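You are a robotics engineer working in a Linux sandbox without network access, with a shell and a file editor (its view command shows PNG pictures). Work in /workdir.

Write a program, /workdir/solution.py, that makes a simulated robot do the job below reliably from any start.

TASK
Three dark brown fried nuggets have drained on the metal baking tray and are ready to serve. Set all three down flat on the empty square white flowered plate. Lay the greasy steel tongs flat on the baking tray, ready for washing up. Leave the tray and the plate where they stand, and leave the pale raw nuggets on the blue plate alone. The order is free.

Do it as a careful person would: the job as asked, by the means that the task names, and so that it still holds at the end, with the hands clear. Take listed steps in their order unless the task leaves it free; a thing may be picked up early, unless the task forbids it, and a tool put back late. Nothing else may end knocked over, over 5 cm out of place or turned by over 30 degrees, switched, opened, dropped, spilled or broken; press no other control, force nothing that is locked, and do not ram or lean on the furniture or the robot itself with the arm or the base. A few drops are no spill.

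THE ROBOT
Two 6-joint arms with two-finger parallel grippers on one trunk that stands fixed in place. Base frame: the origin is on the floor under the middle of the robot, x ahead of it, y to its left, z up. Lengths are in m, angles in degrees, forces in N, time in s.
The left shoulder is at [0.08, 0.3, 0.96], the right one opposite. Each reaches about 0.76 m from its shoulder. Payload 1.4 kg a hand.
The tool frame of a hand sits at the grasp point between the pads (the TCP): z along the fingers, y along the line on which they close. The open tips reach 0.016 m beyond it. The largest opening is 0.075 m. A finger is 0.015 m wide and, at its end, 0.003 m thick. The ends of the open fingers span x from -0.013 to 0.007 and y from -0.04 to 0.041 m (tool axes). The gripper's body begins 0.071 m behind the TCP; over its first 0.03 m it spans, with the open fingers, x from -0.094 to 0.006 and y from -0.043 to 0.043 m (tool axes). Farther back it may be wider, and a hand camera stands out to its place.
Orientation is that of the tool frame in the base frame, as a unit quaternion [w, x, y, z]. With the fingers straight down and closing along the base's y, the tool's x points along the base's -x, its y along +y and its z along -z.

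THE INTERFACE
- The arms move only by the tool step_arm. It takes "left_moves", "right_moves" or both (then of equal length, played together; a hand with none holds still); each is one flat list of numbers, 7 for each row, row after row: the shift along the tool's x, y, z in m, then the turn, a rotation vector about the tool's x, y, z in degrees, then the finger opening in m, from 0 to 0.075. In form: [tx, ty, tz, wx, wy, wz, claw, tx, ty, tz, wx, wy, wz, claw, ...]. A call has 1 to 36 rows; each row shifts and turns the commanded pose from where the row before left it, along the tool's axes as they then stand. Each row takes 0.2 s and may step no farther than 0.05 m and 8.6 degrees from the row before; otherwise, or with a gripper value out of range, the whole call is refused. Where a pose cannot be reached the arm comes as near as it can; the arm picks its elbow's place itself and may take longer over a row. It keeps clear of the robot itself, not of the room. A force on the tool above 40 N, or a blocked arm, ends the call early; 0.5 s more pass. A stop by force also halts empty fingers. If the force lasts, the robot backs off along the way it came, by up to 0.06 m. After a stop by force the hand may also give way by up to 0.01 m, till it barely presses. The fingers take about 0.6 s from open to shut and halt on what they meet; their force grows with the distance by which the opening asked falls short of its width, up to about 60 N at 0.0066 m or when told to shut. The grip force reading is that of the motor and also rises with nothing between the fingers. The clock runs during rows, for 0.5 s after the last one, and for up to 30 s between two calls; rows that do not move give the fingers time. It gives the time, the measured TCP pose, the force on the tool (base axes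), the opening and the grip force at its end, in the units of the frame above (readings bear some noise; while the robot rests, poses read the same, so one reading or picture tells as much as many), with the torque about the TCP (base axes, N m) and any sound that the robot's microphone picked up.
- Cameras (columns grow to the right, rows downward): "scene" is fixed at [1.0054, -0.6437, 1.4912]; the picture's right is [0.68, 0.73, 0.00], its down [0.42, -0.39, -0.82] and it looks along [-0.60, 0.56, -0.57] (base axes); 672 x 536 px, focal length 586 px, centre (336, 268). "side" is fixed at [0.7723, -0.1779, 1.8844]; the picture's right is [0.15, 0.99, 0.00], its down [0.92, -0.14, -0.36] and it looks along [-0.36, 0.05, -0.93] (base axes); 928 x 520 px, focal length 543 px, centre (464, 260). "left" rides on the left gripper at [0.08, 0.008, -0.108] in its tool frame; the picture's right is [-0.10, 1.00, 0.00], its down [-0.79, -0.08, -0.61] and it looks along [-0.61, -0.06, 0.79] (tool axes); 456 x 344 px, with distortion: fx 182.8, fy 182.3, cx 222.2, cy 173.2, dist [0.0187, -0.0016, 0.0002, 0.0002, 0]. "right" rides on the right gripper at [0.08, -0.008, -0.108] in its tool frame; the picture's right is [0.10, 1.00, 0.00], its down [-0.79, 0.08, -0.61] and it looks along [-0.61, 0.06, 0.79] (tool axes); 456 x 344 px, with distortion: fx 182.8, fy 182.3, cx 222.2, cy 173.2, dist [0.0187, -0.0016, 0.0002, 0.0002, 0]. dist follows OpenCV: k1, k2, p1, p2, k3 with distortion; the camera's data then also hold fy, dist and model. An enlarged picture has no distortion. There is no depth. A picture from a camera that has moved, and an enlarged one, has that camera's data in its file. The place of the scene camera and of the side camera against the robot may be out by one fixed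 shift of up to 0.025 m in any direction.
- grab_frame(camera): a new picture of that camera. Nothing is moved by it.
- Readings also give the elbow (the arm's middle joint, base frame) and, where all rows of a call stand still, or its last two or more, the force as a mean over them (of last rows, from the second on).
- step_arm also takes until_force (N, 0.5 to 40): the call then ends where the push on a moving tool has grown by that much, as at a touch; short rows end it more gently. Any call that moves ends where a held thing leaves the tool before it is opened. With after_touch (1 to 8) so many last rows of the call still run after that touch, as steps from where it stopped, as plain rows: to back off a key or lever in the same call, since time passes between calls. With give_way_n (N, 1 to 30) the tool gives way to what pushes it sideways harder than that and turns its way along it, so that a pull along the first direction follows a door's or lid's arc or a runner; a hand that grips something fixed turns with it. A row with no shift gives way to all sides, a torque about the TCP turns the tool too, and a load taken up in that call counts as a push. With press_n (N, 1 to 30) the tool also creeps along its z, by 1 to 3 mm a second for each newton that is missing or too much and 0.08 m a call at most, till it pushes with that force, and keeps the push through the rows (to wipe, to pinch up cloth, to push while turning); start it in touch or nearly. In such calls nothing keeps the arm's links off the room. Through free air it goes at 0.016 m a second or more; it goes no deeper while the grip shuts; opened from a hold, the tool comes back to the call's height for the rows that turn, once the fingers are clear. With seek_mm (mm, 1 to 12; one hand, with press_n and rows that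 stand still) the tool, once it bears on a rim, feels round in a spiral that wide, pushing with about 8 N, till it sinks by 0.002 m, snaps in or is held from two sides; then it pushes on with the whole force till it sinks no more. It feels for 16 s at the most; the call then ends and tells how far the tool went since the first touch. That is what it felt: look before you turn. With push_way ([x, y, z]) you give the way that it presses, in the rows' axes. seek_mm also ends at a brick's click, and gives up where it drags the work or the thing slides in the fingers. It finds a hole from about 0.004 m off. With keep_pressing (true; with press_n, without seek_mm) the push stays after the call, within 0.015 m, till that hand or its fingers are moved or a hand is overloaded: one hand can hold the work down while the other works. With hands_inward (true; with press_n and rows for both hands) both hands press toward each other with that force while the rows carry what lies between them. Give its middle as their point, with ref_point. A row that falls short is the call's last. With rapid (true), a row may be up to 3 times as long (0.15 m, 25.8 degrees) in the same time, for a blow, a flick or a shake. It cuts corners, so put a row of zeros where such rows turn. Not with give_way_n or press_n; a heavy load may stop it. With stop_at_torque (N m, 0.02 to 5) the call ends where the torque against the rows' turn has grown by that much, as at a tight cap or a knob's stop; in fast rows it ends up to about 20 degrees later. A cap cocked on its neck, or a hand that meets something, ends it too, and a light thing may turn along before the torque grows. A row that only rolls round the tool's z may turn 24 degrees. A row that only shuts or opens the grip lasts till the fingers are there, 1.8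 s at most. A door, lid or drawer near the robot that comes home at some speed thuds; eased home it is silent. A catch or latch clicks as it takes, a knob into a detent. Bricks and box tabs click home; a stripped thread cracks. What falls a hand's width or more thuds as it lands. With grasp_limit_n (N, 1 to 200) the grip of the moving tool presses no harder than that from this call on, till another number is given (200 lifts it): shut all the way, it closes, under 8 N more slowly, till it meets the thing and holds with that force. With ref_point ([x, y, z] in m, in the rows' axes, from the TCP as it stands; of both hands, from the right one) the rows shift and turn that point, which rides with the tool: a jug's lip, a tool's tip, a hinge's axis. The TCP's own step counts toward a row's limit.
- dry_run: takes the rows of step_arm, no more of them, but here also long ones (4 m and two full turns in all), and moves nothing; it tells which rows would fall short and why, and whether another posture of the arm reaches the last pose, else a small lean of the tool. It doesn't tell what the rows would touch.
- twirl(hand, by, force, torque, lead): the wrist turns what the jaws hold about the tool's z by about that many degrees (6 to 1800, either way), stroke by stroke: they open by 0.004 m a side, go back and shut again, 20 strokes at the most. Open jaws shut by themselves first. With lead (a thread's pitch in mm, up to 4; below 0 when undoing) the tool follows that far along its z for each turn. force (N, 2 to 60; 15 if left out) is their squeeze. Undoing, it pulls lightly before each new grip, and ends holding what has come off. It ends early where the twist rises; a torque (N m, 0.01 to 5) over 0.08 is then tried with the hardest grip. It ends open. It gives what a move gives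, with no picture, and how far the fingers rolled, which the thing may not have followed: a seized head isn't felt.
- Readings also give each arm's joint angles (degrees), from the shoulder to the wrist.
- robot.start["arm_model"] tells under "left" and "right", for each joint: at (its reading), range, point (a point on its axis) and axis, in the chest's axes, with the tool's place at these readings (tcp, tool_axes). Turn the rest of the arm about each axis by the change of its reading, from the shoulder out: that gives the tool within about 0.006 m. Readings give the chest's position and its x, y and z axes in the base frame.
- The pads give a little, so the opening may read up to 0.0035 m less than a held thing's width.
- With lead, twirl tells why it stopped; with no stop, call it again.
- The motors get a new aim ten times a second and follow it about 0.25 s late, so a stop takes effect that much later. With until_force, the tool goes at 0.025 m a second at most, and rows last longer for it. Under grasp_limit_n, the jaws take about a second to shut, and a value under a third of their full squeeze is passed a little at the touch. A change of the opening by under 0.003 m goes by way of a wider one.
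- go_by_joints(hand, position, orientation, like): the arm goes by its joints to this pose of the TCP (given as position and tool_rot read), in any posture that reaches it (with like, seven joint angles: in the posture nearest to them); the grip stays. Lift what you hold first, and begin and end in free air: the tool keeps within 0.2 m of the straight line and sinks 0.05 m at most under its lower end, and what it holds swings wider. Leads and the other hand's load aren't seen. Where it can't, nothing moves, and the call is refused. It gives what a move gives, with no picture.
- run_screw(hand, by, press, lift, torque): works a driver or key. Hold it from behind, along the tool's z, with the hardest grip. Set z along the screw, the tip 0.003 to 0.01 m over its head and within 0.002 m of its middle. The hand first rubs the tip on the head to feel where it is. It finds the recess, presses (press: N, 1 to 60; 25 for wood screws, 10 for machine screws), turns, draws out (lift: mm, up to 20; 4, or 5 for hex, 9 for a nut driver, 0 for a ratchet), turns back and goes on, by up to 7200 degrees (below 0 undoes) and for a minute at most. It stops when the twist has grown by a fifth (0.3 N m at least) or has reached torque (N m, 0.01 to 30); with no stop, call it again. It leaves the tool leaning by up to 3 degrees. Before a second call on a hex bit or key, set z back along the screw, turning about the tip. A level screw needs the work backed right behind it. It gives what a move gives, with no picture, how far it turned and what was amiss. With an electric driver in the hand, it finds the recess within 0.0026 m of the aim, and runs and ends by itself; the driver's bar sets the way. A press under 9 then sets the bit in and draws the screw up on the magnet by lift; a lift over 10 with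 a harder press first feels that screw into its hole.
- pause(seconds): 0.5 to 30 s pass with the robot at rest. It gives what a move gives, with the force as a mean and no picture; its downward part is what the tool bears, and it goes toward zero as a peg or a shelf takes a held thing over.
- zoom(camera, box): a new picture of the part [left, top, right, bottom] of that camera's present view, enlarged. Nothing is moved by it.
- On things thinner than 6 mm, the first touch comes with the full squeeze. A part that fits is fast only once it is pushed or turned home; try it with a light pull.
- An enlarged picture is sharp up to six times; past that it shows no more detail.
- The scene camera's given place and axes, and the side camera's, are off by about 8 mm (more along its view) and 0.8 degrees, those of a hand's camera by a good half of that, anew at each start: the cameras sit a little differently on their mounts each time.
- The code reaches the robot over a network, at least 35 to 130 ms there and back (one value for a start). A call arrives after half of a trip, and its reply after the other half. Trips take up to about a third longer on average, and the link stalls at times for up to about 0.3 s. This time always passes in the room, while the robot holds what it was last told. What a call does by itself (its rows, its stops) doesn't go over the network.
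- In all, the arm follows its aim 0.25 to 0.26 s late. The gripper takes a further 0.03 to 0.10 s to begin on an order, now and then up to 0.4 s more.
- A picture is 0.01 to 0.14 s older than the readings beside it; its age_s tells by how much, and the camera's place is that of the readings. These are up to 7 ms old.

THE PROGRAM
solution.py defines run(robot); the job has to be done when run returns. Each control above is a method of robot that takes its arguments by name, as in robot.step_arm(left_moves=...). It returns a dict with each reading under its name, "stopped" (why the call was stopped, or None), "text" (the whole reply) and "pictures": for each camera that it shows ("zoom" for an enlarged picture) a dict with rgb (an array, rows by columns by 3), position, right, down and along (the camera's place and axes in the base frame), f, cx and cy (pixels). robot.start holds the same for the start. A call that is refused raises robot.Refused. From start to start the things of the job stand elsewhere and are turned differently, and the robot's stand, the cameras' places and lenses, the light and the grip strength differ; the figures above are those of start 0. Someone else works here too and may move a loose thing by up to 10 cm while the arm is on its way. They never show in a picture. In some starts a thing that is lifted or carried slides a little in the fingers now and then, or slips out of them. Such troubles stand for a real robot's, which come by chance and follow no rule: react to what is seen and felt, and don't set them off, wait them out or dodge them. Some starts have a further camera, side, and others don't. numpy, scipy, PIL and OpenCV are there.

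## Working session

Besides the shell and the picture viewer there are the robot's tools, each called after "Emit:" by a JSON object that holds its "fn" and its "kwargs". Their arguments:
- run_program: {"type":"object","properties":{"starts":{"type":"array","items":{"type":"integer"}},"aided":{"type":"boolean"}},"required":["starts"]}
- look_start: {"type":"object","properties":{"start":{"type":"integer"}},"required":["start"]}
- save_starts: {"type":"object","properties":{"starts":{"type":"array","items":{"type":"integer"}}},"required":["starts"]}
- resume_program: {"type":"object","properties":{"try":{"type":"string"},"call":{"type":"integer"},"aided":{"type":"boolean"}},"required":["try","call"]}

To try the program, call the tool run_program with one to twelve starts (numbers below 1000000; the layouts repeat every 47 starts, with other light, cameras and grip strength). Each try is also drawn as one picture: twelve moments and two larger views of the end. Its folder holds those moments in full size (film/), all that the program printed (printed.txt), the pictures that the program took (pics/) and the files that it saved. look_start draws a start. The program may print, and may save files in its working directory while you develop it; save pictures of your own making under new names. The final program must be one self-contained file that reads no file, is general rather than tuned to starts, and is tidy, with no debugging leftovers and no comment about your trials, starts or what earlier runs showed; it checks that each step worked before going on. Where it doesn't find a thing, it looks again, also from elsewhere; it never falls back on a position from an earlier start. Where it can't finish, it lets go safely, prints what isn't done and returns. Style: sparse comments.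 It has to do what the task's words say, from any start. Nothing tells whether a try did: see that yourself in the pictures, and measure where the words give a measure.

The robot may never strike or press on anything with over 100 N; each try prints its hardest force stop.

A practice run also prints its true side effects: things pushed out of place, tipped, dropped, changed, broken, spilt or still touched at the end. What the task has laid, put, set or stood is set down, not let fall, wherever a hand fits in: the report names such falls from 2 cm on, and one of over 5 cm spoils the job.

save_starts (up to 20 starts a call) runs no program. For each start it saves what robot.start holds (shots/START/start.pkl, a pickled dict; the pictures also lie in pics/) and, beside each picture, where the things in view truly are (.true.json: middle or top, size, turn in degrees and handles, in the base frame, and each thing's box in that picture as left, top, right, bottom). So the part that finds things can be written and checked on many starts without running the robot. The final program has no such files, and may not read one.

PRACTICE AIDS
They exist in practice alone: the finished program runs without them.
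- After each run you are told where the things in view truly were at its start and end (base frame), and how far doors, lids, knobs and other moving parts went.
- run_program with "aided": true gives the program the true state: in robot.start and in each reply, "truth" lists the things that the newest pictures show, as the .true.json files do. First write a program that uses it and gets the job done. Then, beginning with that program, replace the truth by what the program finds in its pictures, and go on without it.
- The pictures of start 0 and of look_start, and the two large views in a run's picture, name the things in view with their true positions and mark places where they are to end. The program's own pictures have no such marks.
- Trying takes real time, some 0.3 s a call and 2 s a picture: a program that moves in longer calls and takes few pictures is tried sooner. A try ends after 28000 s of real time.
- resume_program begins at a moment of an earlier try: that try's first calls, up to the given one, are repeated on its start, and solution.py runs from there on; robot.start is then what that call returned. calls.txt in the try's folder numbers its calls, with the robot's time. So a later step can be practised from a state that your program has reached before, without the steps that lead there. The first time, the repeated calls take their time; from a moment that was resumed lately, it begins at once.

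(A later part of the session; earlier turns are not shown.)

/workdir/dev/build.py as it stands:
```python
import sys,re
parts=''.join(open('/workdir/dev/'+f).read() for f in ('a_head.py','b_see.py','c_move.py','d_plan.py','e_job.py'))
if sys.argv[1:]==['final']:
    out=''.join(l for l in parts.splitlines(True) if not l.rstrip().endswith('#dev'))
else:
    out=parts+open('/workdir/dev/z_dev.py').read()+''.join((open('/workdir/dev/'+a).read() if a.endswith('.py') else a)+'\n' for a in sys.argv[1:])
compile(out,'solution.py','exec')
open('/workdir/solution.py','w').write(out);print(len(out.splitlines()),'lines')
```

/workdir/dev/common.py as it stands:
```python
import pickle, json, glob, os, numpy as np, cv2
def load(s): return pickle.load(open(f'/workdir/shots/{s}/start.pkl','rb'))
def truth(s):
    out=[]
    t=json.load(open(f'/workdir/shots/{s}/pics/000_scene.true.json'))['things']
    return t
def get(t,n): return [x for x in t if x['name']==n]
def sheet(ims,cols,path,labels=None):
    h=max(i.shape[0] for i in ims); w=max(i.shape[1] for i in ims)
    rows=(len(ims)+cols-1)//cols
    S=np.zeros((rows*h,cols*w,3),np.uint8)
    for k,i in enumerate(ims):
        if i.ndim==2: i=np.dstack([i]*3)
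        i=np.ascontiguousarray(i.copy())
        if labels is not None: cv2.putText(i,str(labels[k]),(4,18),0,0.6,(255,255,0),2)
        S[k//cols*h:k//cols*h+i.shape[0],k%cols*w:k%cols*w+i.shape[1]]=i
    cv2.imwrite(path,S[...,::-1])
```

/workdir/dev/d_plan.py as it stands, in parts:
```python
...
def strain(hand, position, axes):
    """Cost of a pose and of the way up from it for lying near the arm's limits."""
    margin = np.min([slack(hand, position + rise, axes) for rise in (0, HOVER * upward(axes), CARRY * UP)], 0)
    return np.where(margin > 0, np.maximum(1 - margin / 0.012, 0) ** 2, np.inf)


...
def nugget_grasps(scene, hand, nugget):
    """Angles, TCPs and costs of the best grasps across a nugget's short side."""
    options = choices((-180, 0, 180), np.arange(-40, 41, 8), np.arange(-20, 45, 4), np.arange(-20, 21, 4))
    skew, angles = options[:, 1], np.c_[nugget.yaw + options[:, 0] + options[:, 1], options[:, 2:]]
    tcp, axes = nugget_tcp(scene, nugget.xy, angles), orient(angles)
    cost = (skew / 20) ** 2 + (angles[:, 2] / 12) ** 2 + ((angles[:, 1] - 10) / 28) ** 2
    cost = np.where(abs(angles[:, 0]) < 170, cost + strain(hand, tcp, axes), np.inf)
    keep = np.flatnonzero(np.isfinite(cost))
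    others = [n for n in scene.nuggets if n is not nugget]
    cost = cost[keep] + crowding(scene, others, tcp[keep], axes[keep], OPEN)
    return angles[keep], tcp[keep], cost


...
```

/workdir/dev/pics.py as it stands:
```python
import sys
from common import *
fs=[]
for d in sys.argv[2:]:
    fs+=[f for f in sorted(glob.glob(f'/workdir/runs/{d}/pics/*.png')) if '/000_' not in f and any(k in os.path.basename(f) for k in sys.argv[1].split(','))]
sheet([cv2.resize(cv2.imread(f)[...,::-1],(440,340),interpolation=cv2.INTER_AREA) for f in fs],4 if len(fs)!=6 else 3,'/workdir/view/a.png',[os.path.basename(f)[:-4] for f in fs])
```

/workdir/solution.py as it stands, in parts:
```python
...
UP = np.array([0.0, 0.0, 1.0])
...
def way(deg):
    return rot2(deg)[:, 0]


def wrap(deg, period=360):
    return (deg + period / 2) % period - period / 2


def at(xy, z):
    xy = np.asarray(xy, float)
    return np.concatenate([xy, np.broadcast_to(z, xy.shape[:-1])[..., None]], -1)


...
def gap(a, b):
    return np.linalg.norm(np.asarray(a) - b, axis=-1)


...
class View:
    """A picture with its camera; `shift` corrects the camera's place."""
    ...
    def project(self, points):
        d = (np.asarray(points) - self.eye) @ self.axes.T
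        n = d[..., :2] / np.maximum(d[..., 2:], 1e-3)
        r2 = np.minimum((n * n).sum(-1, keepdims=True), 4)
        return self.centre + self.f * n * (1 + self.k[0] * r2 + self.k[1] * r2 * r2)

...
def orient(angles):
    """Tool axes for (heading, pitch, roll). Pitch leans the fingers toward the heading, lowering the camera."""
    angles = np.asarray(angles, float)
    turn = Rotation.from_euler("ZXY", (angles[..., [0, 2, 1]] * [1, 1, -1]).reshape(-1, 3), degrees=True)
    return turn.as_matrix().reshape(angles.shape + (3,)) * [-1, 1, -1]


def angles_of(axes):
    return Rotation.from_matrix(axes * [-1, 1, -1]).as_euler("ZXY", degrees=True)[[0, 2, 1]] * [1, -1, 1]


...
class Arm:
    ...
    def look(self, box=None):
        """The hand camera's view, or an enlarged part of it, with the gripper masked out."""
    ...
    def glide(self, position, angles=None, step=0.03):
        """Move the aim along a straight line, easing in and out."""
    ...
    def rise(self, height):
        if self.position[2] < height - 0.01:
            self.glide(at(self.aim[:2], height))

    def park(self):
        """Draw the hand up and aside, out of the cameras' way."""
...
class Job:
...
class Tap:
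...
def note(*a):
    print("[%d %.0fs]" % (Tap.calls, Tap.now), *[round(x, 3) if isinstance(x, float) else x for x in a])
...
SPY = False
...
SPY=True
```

```bash
cd /workdir; cut -c1-200 runs/009_start1/printed.txt | head -64; cd dev; python3 pics.py right 009_start1
```

```text
[0 0s] lens left [-0.008 -0.001  0.003] 0.67959654
[0 0s] lens right [ 0.008 -0.001 -0.008] 0.6173183
[7 12s] SCENE tray [0.609 0.009] 0.011 0.656 plate [ 0.614 -0.27 ] 0.049 0.727 offset [0. 0.]
[7 12s]    nuggets on plate frame [(array([-0.114,  0.23 ]), -82, 0.92), (array([-0.015,  0.26 ]), -83, 0.92), (array([-0.093,  0.327]), -88, 0.89)]
[7 12s] PLAN right 2.481 pick [ 0.499 -0.04   0.942] [97.802 40.    -8.   ] skew 0 place [ 0.647 -0.225  0.943] [30. 40. -8.] spot [0.033 0.044]
[8 24s]   settled 0 [-0.649  2.02  -0.907] [0.328 0.142 0.242] aim [ 0. -0.  0.]
[9 24s] seen [(array([0.088, 0.048]), -14, 0.77), (array([-0.01 ,  0.025]), -4, 0.49)]
[9 24s] PLAN right 2.058 pick [ 0.49  -0.015  0.939] [97.802 40.    -4.   ] skew 0 place [ 0.637 -0.2    0.94 ] [20. 40. -4.] spot [0.033 0.044]
[11 27s]   settled 1 [-0.282  0.256 -1.798] [-0.122  0.15   0.085] aim [-1.982  1.956 -1.698]
[12 27s] seen [(array([0.096, 0.018]), -19, 0.76), (array([-0.004, -0.004]), -1, 0.66)]
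[14 30s]   settled 1 [ 0.941 -1.236  0.602] [-0.352 -0.137 -0.066] aim [-0.822  1.177  6.306]
[17 34s]   settled 1 [ 0.881 -0.87  -2.798] [-0.093 -0.721  0.146] aim [ 1.681 -1.798  0.912]
[18 34s]   spy down true - read TCP [  5.4 -12.4  -8.1] yaw -90.0 tilt 0 z [0.918, 0.95]
[19 38s] width 0.047
[20 40s]   settled 0 [ 0.181  0.73  -0.598] [-0.125  0.217  0.341] aim [0. 0. 0.]
[21 40s]   spy up true - read TCP [  3.7 -11.8  -6.9] yaw -89.0 tilt 1 z [0.958, 0.991]
[23 45s]   settled 1 [0.737 0.351 0.102] [ 0.04   0.374 -0.202] aim [ 1.537 -2.849 -2.898]
[23 45s] width 0.046
[24 45s]   spy over true - read TCP [-11.9  -1.8  -6.2] yaw -164.0 tilt 1 z [0.96, 0.992]
[27 49s]   settled 1 [-1.763 -0.149 -1.898] [ 0.12  -0.681  0.091] aim [-2.45  -1.994 -5.792]
[32 58s] SCENE tray [0.595 0.03 ] -0.018 0.646 plate [ 0.6   -0.248] 0.053 0.728 offset [-0.014  0.021]
[32 58s]    nuggets on plate frame [(array([-0.014,  0.26 ]), -83, 0.92), (array([0.02 , 0.052]), 24, 0.91), (array([-0.093,  0.327]), -88, 0.89)]
[32 58s] PLAN right 2.489 pick [0.504 0.079 0.944] [ 84.294  40.    -12.   ] skew -8 place [ 0.631 -0.28   0.945] [ 50.  40. -12.] spot [ 0.033 -0.033]
[34 70s]   settled 1 [ 0.562  0.326 -2.139] [0.064 0.019 0.011] aim [-1.238  2.226 -4.639]
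[35 70s] seen [(array([ 0.076, -0.072]), -12, 0.88), (array([ 0.   , -0.004]), -2, 0.82)]
[39 74s]   settled 3 [-0.128  0.019 -0.339] [-0.015 -0.228 -0.05 ] aim [ 1.138 -3.393  9.305]
[42 78s]   settled 1 [ 0.194  0.527 -4.339] [ 0.256 -0.459  0.367] aim [ 1.297 -1.321 -1.611]
[43 78s]   spy down true - read TCP [  5.4  -5.1 -15.2] yaw -90.0 tilt 0 z [0.918, 0.948]
[44 82s] width 0.042
[45 84s]   settled 0 [ 1.194  0.227 -0.939] [-0.196 -0.003  0.006] aim [0. 0. 0.]
[46 84s]   spy up true - read TCP [  4.4  -6.4 -14.8] yaw -89.0 tilt 1 z [0.956, 0.987]
[48 89s]   settled 1 [ 0.362 -0.657  0.261] [ 0.085  0.136 -0.001] aim [ 2.362 -1.957 -1.339]
[48 89s] width 0.042
[49 89s]   spy over true - read TCP [ -0.3  -2.3 -13.6] yaw -124.0 tilt 1 z [0.958, 0.989]
[52 93s]   settled 1 [ 0.162  0.443 -3.039] [-0.348 -0.24   0.493] aim [-6.552 -0.93  -7.656]
[57 102s] SCENE tray [0.595 0.026] -0.0 0.651 plate [ 0.601 -0.252] 0.109 0.73 offset [-0.014  0.018]
[57 102s]    nuggets on plate frame [(array([-0.015,  0.26 ]), -83, 0.92), (array([ 0.024, -0.028]), 55, 0.91), (array([0.02 , 0.052]), 24, 0.91)]
[57 102s] PLAN right 4.856 pick [0.58  0.009 0.948] [ 80.926  40.    -20.   ] skew -16 place [ 0.54  -0.24   0.949] [ 80.  40. -20.] spot [-0.055  0.011]
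[61 115s]   settled 3 [-0.669 -0.652  0.287] [0.002 0.022 0.201] aim [-0.507  0.444  8.06 ]
[62 115s] seen [(array([ 0.001, -0.003]), -18, 0.79)]
[64 118s]   settled 1 [-0.044 -0.058  1.187] [-0.026 -0.467 -0.138] aim [ 1.28  -1.966  6.733]
[67 122s]   settled 1 [-0.18  -0.665 -2.813] [ 0.105 -0.204 -0.111] aim [  1.275  -2.754 -13.207]
[68 122s]   spy down true - read TCP [  8.2  -6.1 -18.1] yaw -90.0 tilt 0 z [0.918, 0.948]
[69 126s] width 0.044
[70 128s]   settled 0 [ 1.92   0.935 -1.813] [-0.19   0.177  0.006] aim [0. 0. 0.]
[71 128s]   spy up true - read TCP [  8.3  -6.5 -14.1] yaw -90.0 tilt 0 z [0.963, 0.994]
[72 130s]   STOPPED stopped in row 9 (right hand): the held thing left the tool; the commanded pose is now the measured one []
[74 133s]   settled 2 [-1.268 -0.079 -0.813] [-0.345  0.104  0.163] aim [-3.468 -0.879  5.687]
[74 133s] width 0.0
Trying again: the nugget slipped out
[79 143s] SCENE tray [0.596 0.023] 0.033 0.648 plate [ 0.601 -0.255] -0.309 0.697 offset [-0.013  0.014]
[79 143s]    nuggets on plate frame [(array([ 0.025, -0.028]), 55, 0.91), (array([0.02 , 0.052]), 25, 0.91), (array([-0.049,  0.074]), 71, 0.91)]
[79 143s] PLAN right 3.038 pick [ 0.551 -0.181  0.943] [87.234 32.    -8.   ] skew 16 place [ 0.545 -0.254  0.943] [80. 32. -8.] spot [-0.055 -0.   ]
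[82 155s]   settled 2 [-0.358 -0.34   2.393] [-0.003 -0.018 -0.44 ] aim [-2.316  1.821  2.485]
[83 155s] seen [(array([ 0.071, -0.021]), -41, 0.93), (array([0.001, 0.005]), 4, 0.84)]
[84 156s]   settled 0 [0.382 0.186 1.593] [-0.25   0.005 -0.706] aim [-2.674  1.481  4.878]
[87 161s]   settled 1 [  1.613  -0.304 -11.207] [ 0.169 -0.876  0.784] aim [  1.733   1.06  -18.944]
[88 161s]   spy down true - read TCP [  3.2 -10.  -17.8] yaw -115.0 tilt 8 z [0.915, 0.956]
[89 164s] width 0.048
[90 167s]   settled 0 [-1.487 -0.004 -2.107] [ 0.058 -0.056  0.053] aim [0. 0. 0.]
[91 167s]   spy up true - read TCP [  2.1  -8.7 -13.7] yaw -115.0 tilt 7 z [0.953, 0.993]
[93 170s]   settled 1 [-1.186  0.052  1.093] [-0.157  0.282 -0.134] aim [-0.886 -0.148  7.593]
[93 170s] width 0.048
[94 170s]   spy over true - read TCP [  0.   -6.1 -14.5] yaw -122.0 tilt 7 z [0.949, 0.99]
```

View /workdir/view/a.png

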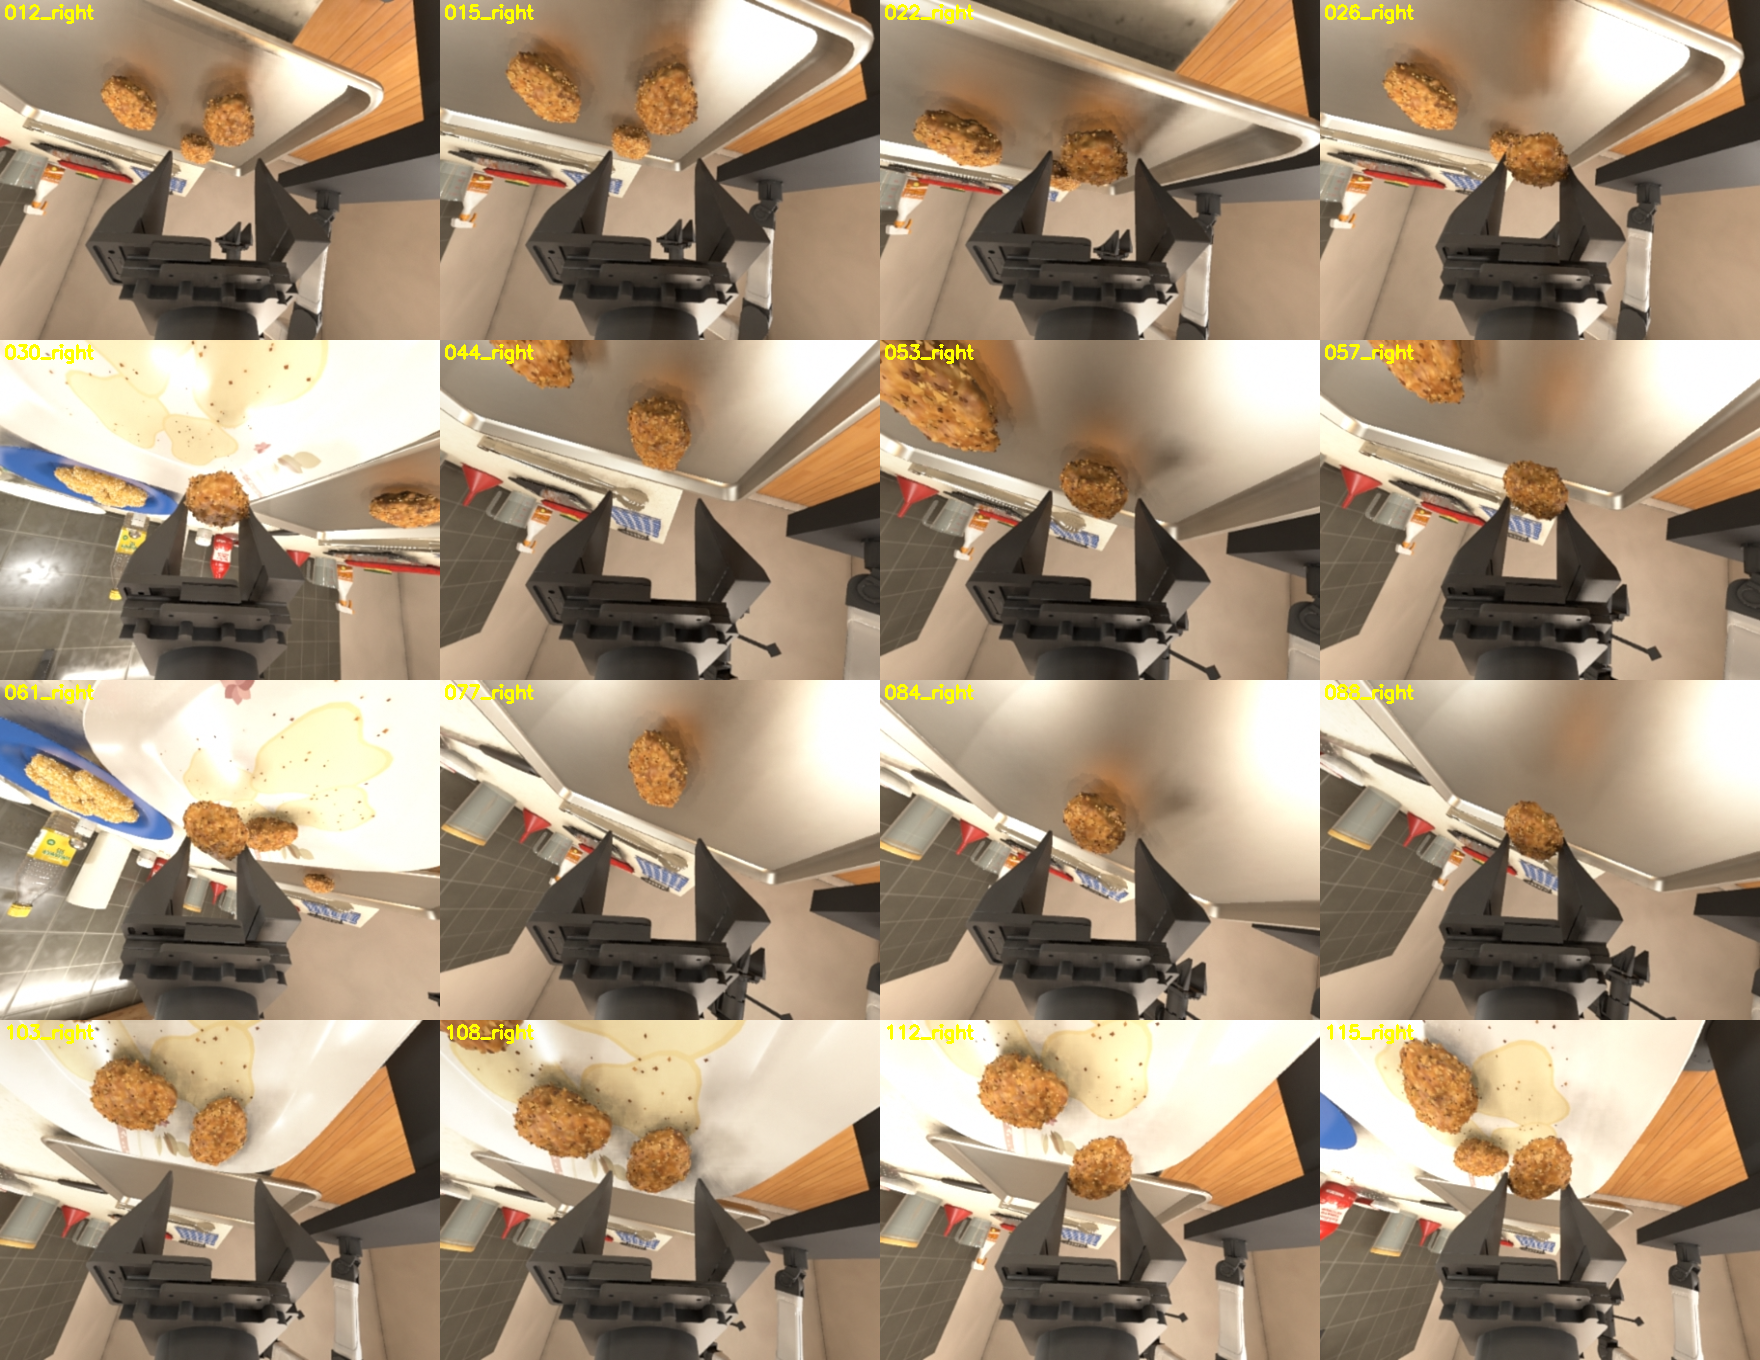

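View /workdir/runs/009_start1/film.png

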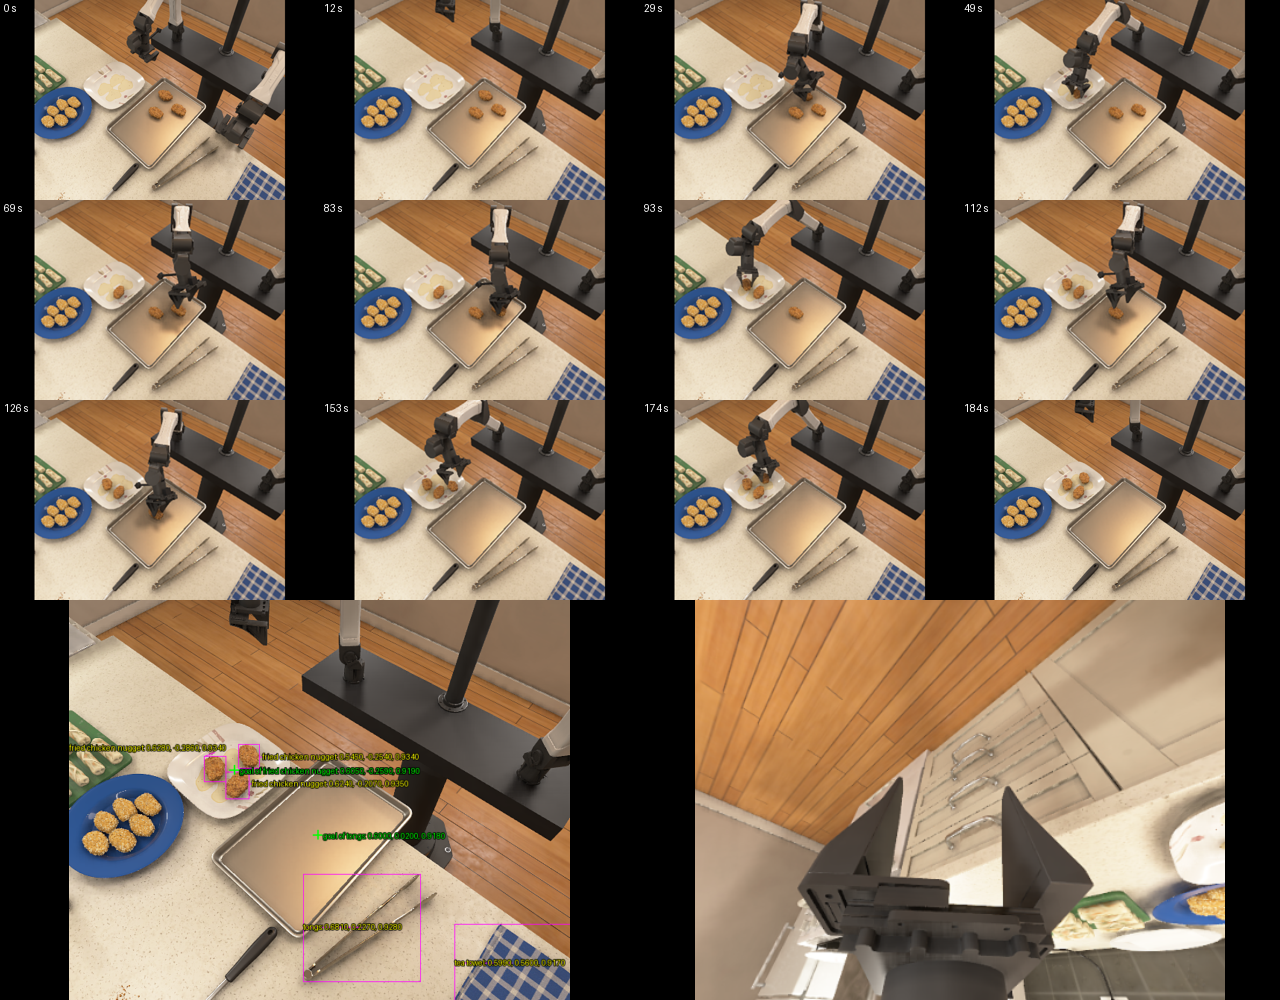

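```bash
cd /workdir/dev
sed -i 's|cost = (skew / 20) \*\* 2 + (angles\[:, 2\] / 12) \*\* 2 + |cost = (skew / 24) ** 2 + (angles[:, 2] / 11) ** 2 + (angles[:, 2] / 14) ** 6 + |' d_plan.py
cat > p1.py <<'EOF'
def PROBE(robot):
    job = Job(robot); arm = job.arms["left"]
    for a in job.arms.values(): a.park()
    T = robot.start["truth"]
    t = [x for x in T if x["name"] == "tongs"][0]; tray = np.array([x for x in T if x["name"] == "baking tray"][0]["centre"][:2])
    c = np.array(t["centre"][:2]) - 0.01 * way(t["yaw"] + 90); head = wrap(t["yaw"], 180)
    for cam in job.cameras:
        v = View(robot.start["pictures"][cam]); u = v.project(at(c, 0.928)); H, W = v.clear.shape
        h = np.array([1, H / W]) * v.f[0] / gap(v.eye, at(c, .928)) * 0.22 * W / H
        u = np.clip(u, h, np.array([W, H]) - h)
        r = robot.zoom(camera=cam, box=[int(x) for x in (*(u - h), *(u + h))])
        Tap.kept.append(dict(pic=r["pictures"]["zoom"], shift=np.zeros(3), clear=None, truth=T, tag=cam))
    def shot(tag, p, ang, zoom=None):
        arm.rise(1.02); arm.glide(np.array(p), ang, 0.04); Tap.tag = tag; arm.look(zoom); note(tag, arm.position, angles_of(arm.axes))
        Tap.kept[-1]["truth"] = T
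    shot("radial", (tray[0] - 0.2, tray[1] + 0.27, 1.25), (0, 30, 0))
    shot("sideways", (tray[0] - 0.08, tray[1] + 0.36, 1.18), (-80, 12, 25))
    near = c - 0.1535 * way(head)
    shot("mid", at(near + 0.02 * way(head), 1.09), (head, 30, 0))
    g = at(near + 0.04 * way(head), 0.928)
    for pitch in range(15, 50):
        if strain("left", g, orient((head, pitch, 0))) < 0.5: break
    shot("hover", g + 0.05 * UP, (head, pitch, 0))
EOF
python3 build.py p1.py
```

```text
915 lines
```

Emit:
{"fn": "run_program", "kwargs": {"starts": [2,23,40], "aided": true}}

```text
start 2: the program ran to its end; ended at 27 s after 16 calls; force stops 0; side effects: none; picture: runs/010_start2/film.png
truly, at the start (base frame, m): fried chicken nugget middle [0.44, -0.18, 0.934], turned -90.0 degrees; nugget plate top [0.555, -0.41, 0.919], turned -90.0 degrees; fried chicken nugget middle [0.46, -0.08, 0.933], turned -90.0 degrees; fried chicken nugget middle [0.54, -0.15, 0.933], turned -90.0 degrees; tongs middle [0.565, 0.162, 0.928], turned -163.0 degrees; baking sheet top [0.55, -0.13, 0.918], turned 0.0 degrees; tea towel middle [0.549, 0.41, 0.917]; square flowered plate middle [0.555, -0.41, 0.929], turned -90.0 degrees; baking tray middle [0.55, -0.13, 0.923], turned 0.0 degrees; right cupboard door middle [0.472, -0.311, 0.513], turned to 0.0 degrees (shut 0.0, open 108.0); left cupboard door middle [0.472, 0.145, 0.513], turned to 0.0 degrees (shut 0.0, open 108.0)
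truly, at the end (base frame, m): fried chicken nugget middle [0.44, -0.18, 0.934], turned -90.0 degrees; nugget plate top [0.555, -0.41, 0.919], turned -90.0 degrees; fried chicken nugget middle [0.46, -0.08, 0.933], turned -90.0 degrees; fried chicken nugget middle [0.54, -0.15, 0.933], turned -90.0 degrees; tongs middle [0.565, 0.162, 0.928], turned -163.0 degrees; baking sheet top [0.55, -0.13, 0.918], turned 0.0 degrees; tea towel middle [0.549, 0.41, 0.917]; baking tray middle [0.55, -0.13, 0.923], turned 0.0 degrees; kitchen scale tare button middle [0.719, 0.275, 0.933], slid to -0.0 (shut 0.0, open 0.002); square flowered plate middle [0.555, -0.41, 0.929], turned -90.0 degrees; kitchen scale middle [0.805, 0.33, 0.923], turned -90.0 degrees
truly, parts that move: right cupboard door turns from 0 (shut) to 108 (open) degrees: 0 at the start, 0 to 0 on the way, 0 at the end; left cupboard door turns from 0 (shut) to 108 (open) degrees: 0 at the start, 0 to 0 on the way, 0 at the end; kitchen scale tare button slides from 0 (shut) to 2 (open) mm: -0 at the start, -0 to -0 on the way, -0 at the end
[0 0s] lens left [-0.003  0.002  0.004] 0.5556816
[0 0s] lens right [ 0.001 -0.     0.001] 0.68526566
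[10 16s] radial [0.35  0.141 1.251] [ -1.847  49.858 -11.044]
[12 20s] sideways [0.468 0.228 1.181] [-78.131  15.598  32.327]
[14 25s] mid [0.434 0.132 1.086] [16.796 29.011  0.648]
[16 26s] hover [0.452 0.139 0.984] [17.169 15.791 -0.175]
[16 26s] END cpu 0.642

start 23: the program ran to its end; ended at 26 s after 16 calls; force stops 0; side effects: none; picture: runs/010_start23/film.png
truly, at the start (base frame, m): fried chicken nugget middle [0.49, -0.03, 0.934], turned -90.0 degrees; nugget plate top [0.605, -0.26, 0.919], turned -90.0 degrees; fried chicken nugget middle [0.51, 0.07, 0.933], turned -90.0 degrees; fried chicken nugget middle [0.59, 0.0, 0.933], turned -90.0 degrees; tongs middle [0.687, 0.205, 0.928], turned 1.0 degrees; baking sheet top [0.6, 0.02, 0.918], turned 0.0 degrees; square flowered plate middle [0.605, -0.26, 0.929], turned -90.0 degrees; tea towel middle [0.599, 0.56, 0.917]; baking tray middle [0.6, 0.02, 0.923], turned 0.0 degrees; left cupboard door middle [0.522, 0.295, 0.513], turned to 0.0 degrees (shut 0.0, open 108.0); kitchen scale tare button middle [0.769, 0.425, 0.933], slid to -0.0 (shut 0.0, open 0.002)
truly, at the end (base frame, m): fried chicken nugget middle [0.49, -0.03, 0.934], turned -90.0 degrees; nugget plate top [0.605, -0.26, 0.919], turned -90.0 degrees; fried chicken nugget middle [0.51, 0.07, 0.933], turned -90.0 degrees; fried chicken nugget middle [0.59, 0.0, 0.933], turned -90.0 degrees; tongs middle [0.687, 0.205, 0.928], turned 1.0 degrees; baking sheet top [0.6, 0.02, 0.918], turned 0.0 degrees; baking tray middle [0.6, 0.02, 0.923], turned 0.0 degrees; kitchen scale tare button middle [0.769, 0.425, 0.933], slid to -0.0 (shut 0.0, open 0.002); tea towel middle [0.599, 0.56, 0.917]; kitchen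 scale middle [0.855, 0.48, 0.923], turned -90.0 degrees; skimmer middle [0.98, 0.1, 0.923], turned 0.0 degrees
truly, parts that move: left cupboard door turns from 0 (shut) to 108 (open) degrees: 0 at the start, 0 to 0 on the way, 0 at the end; kitchen scale tare button slides from 0 (shut) to 2 (open) mm: -0 at the start, -0 to -0 on the way, -0 at the end
[0 0s] lens left [-0.003 -0.003  0.002] 0.7120746
[0 0s] lens right [-0.005  0.003  0.009] 0.66160136
[10 15s] radial [0.397 0.293 1.25 ] [ 0.384 49.54  -0.808]
[12 20s] sideways [0.518 0.379 1.183] [-79.975  12.392  37.163]
[14 24s] mid [0.552 0.195 1.092] [ 0.714 37.547 -1.816]
[16 26s] hover [0.571 0.193 0.983] [ 0.833 26.35   0.04 ]
[16 26s] END cpu 0.625

start 40: the program ran to its end; ended at 27 s after 16 calls; force stops 0; side effects: none; picture: runs/010_start40/film.png
truly, at the start (base frame, m): fried chicken nugget middle [0.49, -0.23, 0.934], turned -90.0 degrees; nugget plate top [0.605, -0.46, 0.919], turned -90.0 degrees; fried chicken nugget middle [0.51, -0.13, 0.933], turned -90.0 degrees; fried chicken nugget middle [0.59, -0.2, 0.933], turned -90.0 degrees; tongs middle [0.793, 0.063, 0.928], turned -175.0 degrees; baking sheet top [0.6, -0.18, 0.918], turned 0.0 degrees; tea towel middle [0.599, 0.36, 0.917]; baking tray middle [0.6, -0.18, 0.923], turned 0.0 degrees; square flowered plate middle [0.605, -0.46, 0.929], turned -90.0 degrees; kitchen scale tare button middle [0.769, 0.225, 0.933], slid to -0.0 (shut 0.0, open 0.002); right cupboard door middle [0.522, -0.361, 0.513], turned to 0.0 degrees (shut 0.0, open 108.0); trivet middle [0.64, 0.67, 0.923], turned -90.0 degrees; left cupboard door middle [0.522, 0.095, 0.513], turned to 0.0 degrees (shut 0.0, open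 108.0)
truly, at the end (base frame, m): fried chicken nugget middle [0.49, -0.23, 0.934], turned -90.0 degrees; nugget plate top [0.605, -0.46, 0.919], turned -90.0 degrees; fried chicken nugget middle [0.51, -0.13, 0.933], turned -90.0 degrees; fried chicken nugget middle [0.59, -0.2, 0.933], turned -90.0 degrees; tongs middle [0.793, 0.063, 0.928], turned -175.0 degrees; baking sheet top [0.6, -0.18, 0.918], turned 0.0 degrees; kitchen scale tare button middle [0.769, 0.225, 0.933], slid to -0.0 (shut 0.0, open 0.002); baking tray middle [0.6, -0.18, 0.923], turned 0.0 degrees; kitchen scale middle [0.855, 0.28, 0.923], turned -90.0 degrees; tea towel middle [0.599, 0.36, 0.917]; skimmer middle [0.98, -0.1, 0.923], turned 0.0 degrees; square flowered plate middle [0.605, -0.46, 0.929], turned -90.0 degrees
truly, parts that move: kitchen scale tare button slides from 0 (shut) to 2 (open) mm: -0 at the start, -0 to -0 on the way, -0 at the end; right cupboard door turns from 0 (shut) to 108 (open) degrees: 0 at the start, 0 to 0 on the way, 0 at the end; left cupboard door turns from 0 (shut) to 108 (open) degrees: 0 at the start, 0 to 0 on the way, 0 at the end
[0 0s] lens left [-0.005  0.003  0.003] 0.48052564
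[0 0s] lens right [ 0.003 -0.003  0.006] 0.6700177
[10 16s] radial [0.399 0.089 1.25 ] [ -2.638  53.15  -14.243]
[12 20s] sideways [0.519 0.178 1.181] [-75.818  20.362  38.278]
[14 25s] mid [0.657 0.061 1.091] [ -0.007  62.444 -14.645]
[16 27s] hover [0.679 0.064 0.984] [ 4.713 57.309 -4.537]
[16 27s] END cpu 0.705
```

```bash
cd /workdir/dev; python3 -c "
from common import *
ims=[];L=[]
for s in (2,23,40):
    for k in pickle.load(open(f'../runs/010_start{s}/kept.pkl','rb')):
        im=k['pic']['rgb'];h=int(im.shape[0]*560/im.shape[1]);ims.append(cv2.resize(im,(560,h),interpolation=cv2.INTER_AREA if im.shape[1]>560 else cv2.INTER_CUBIC)[:330 if k['clear'] is not None else 450][-330:] if k['tag']!='scene' else cv2.resize(im,(560,h),interpolation=cv2.INTER_AREA)[60:390]);L.append(k['tag'])
sheet(ims,3,'../view/a.png',L)
"
```

```text
(no output)
```

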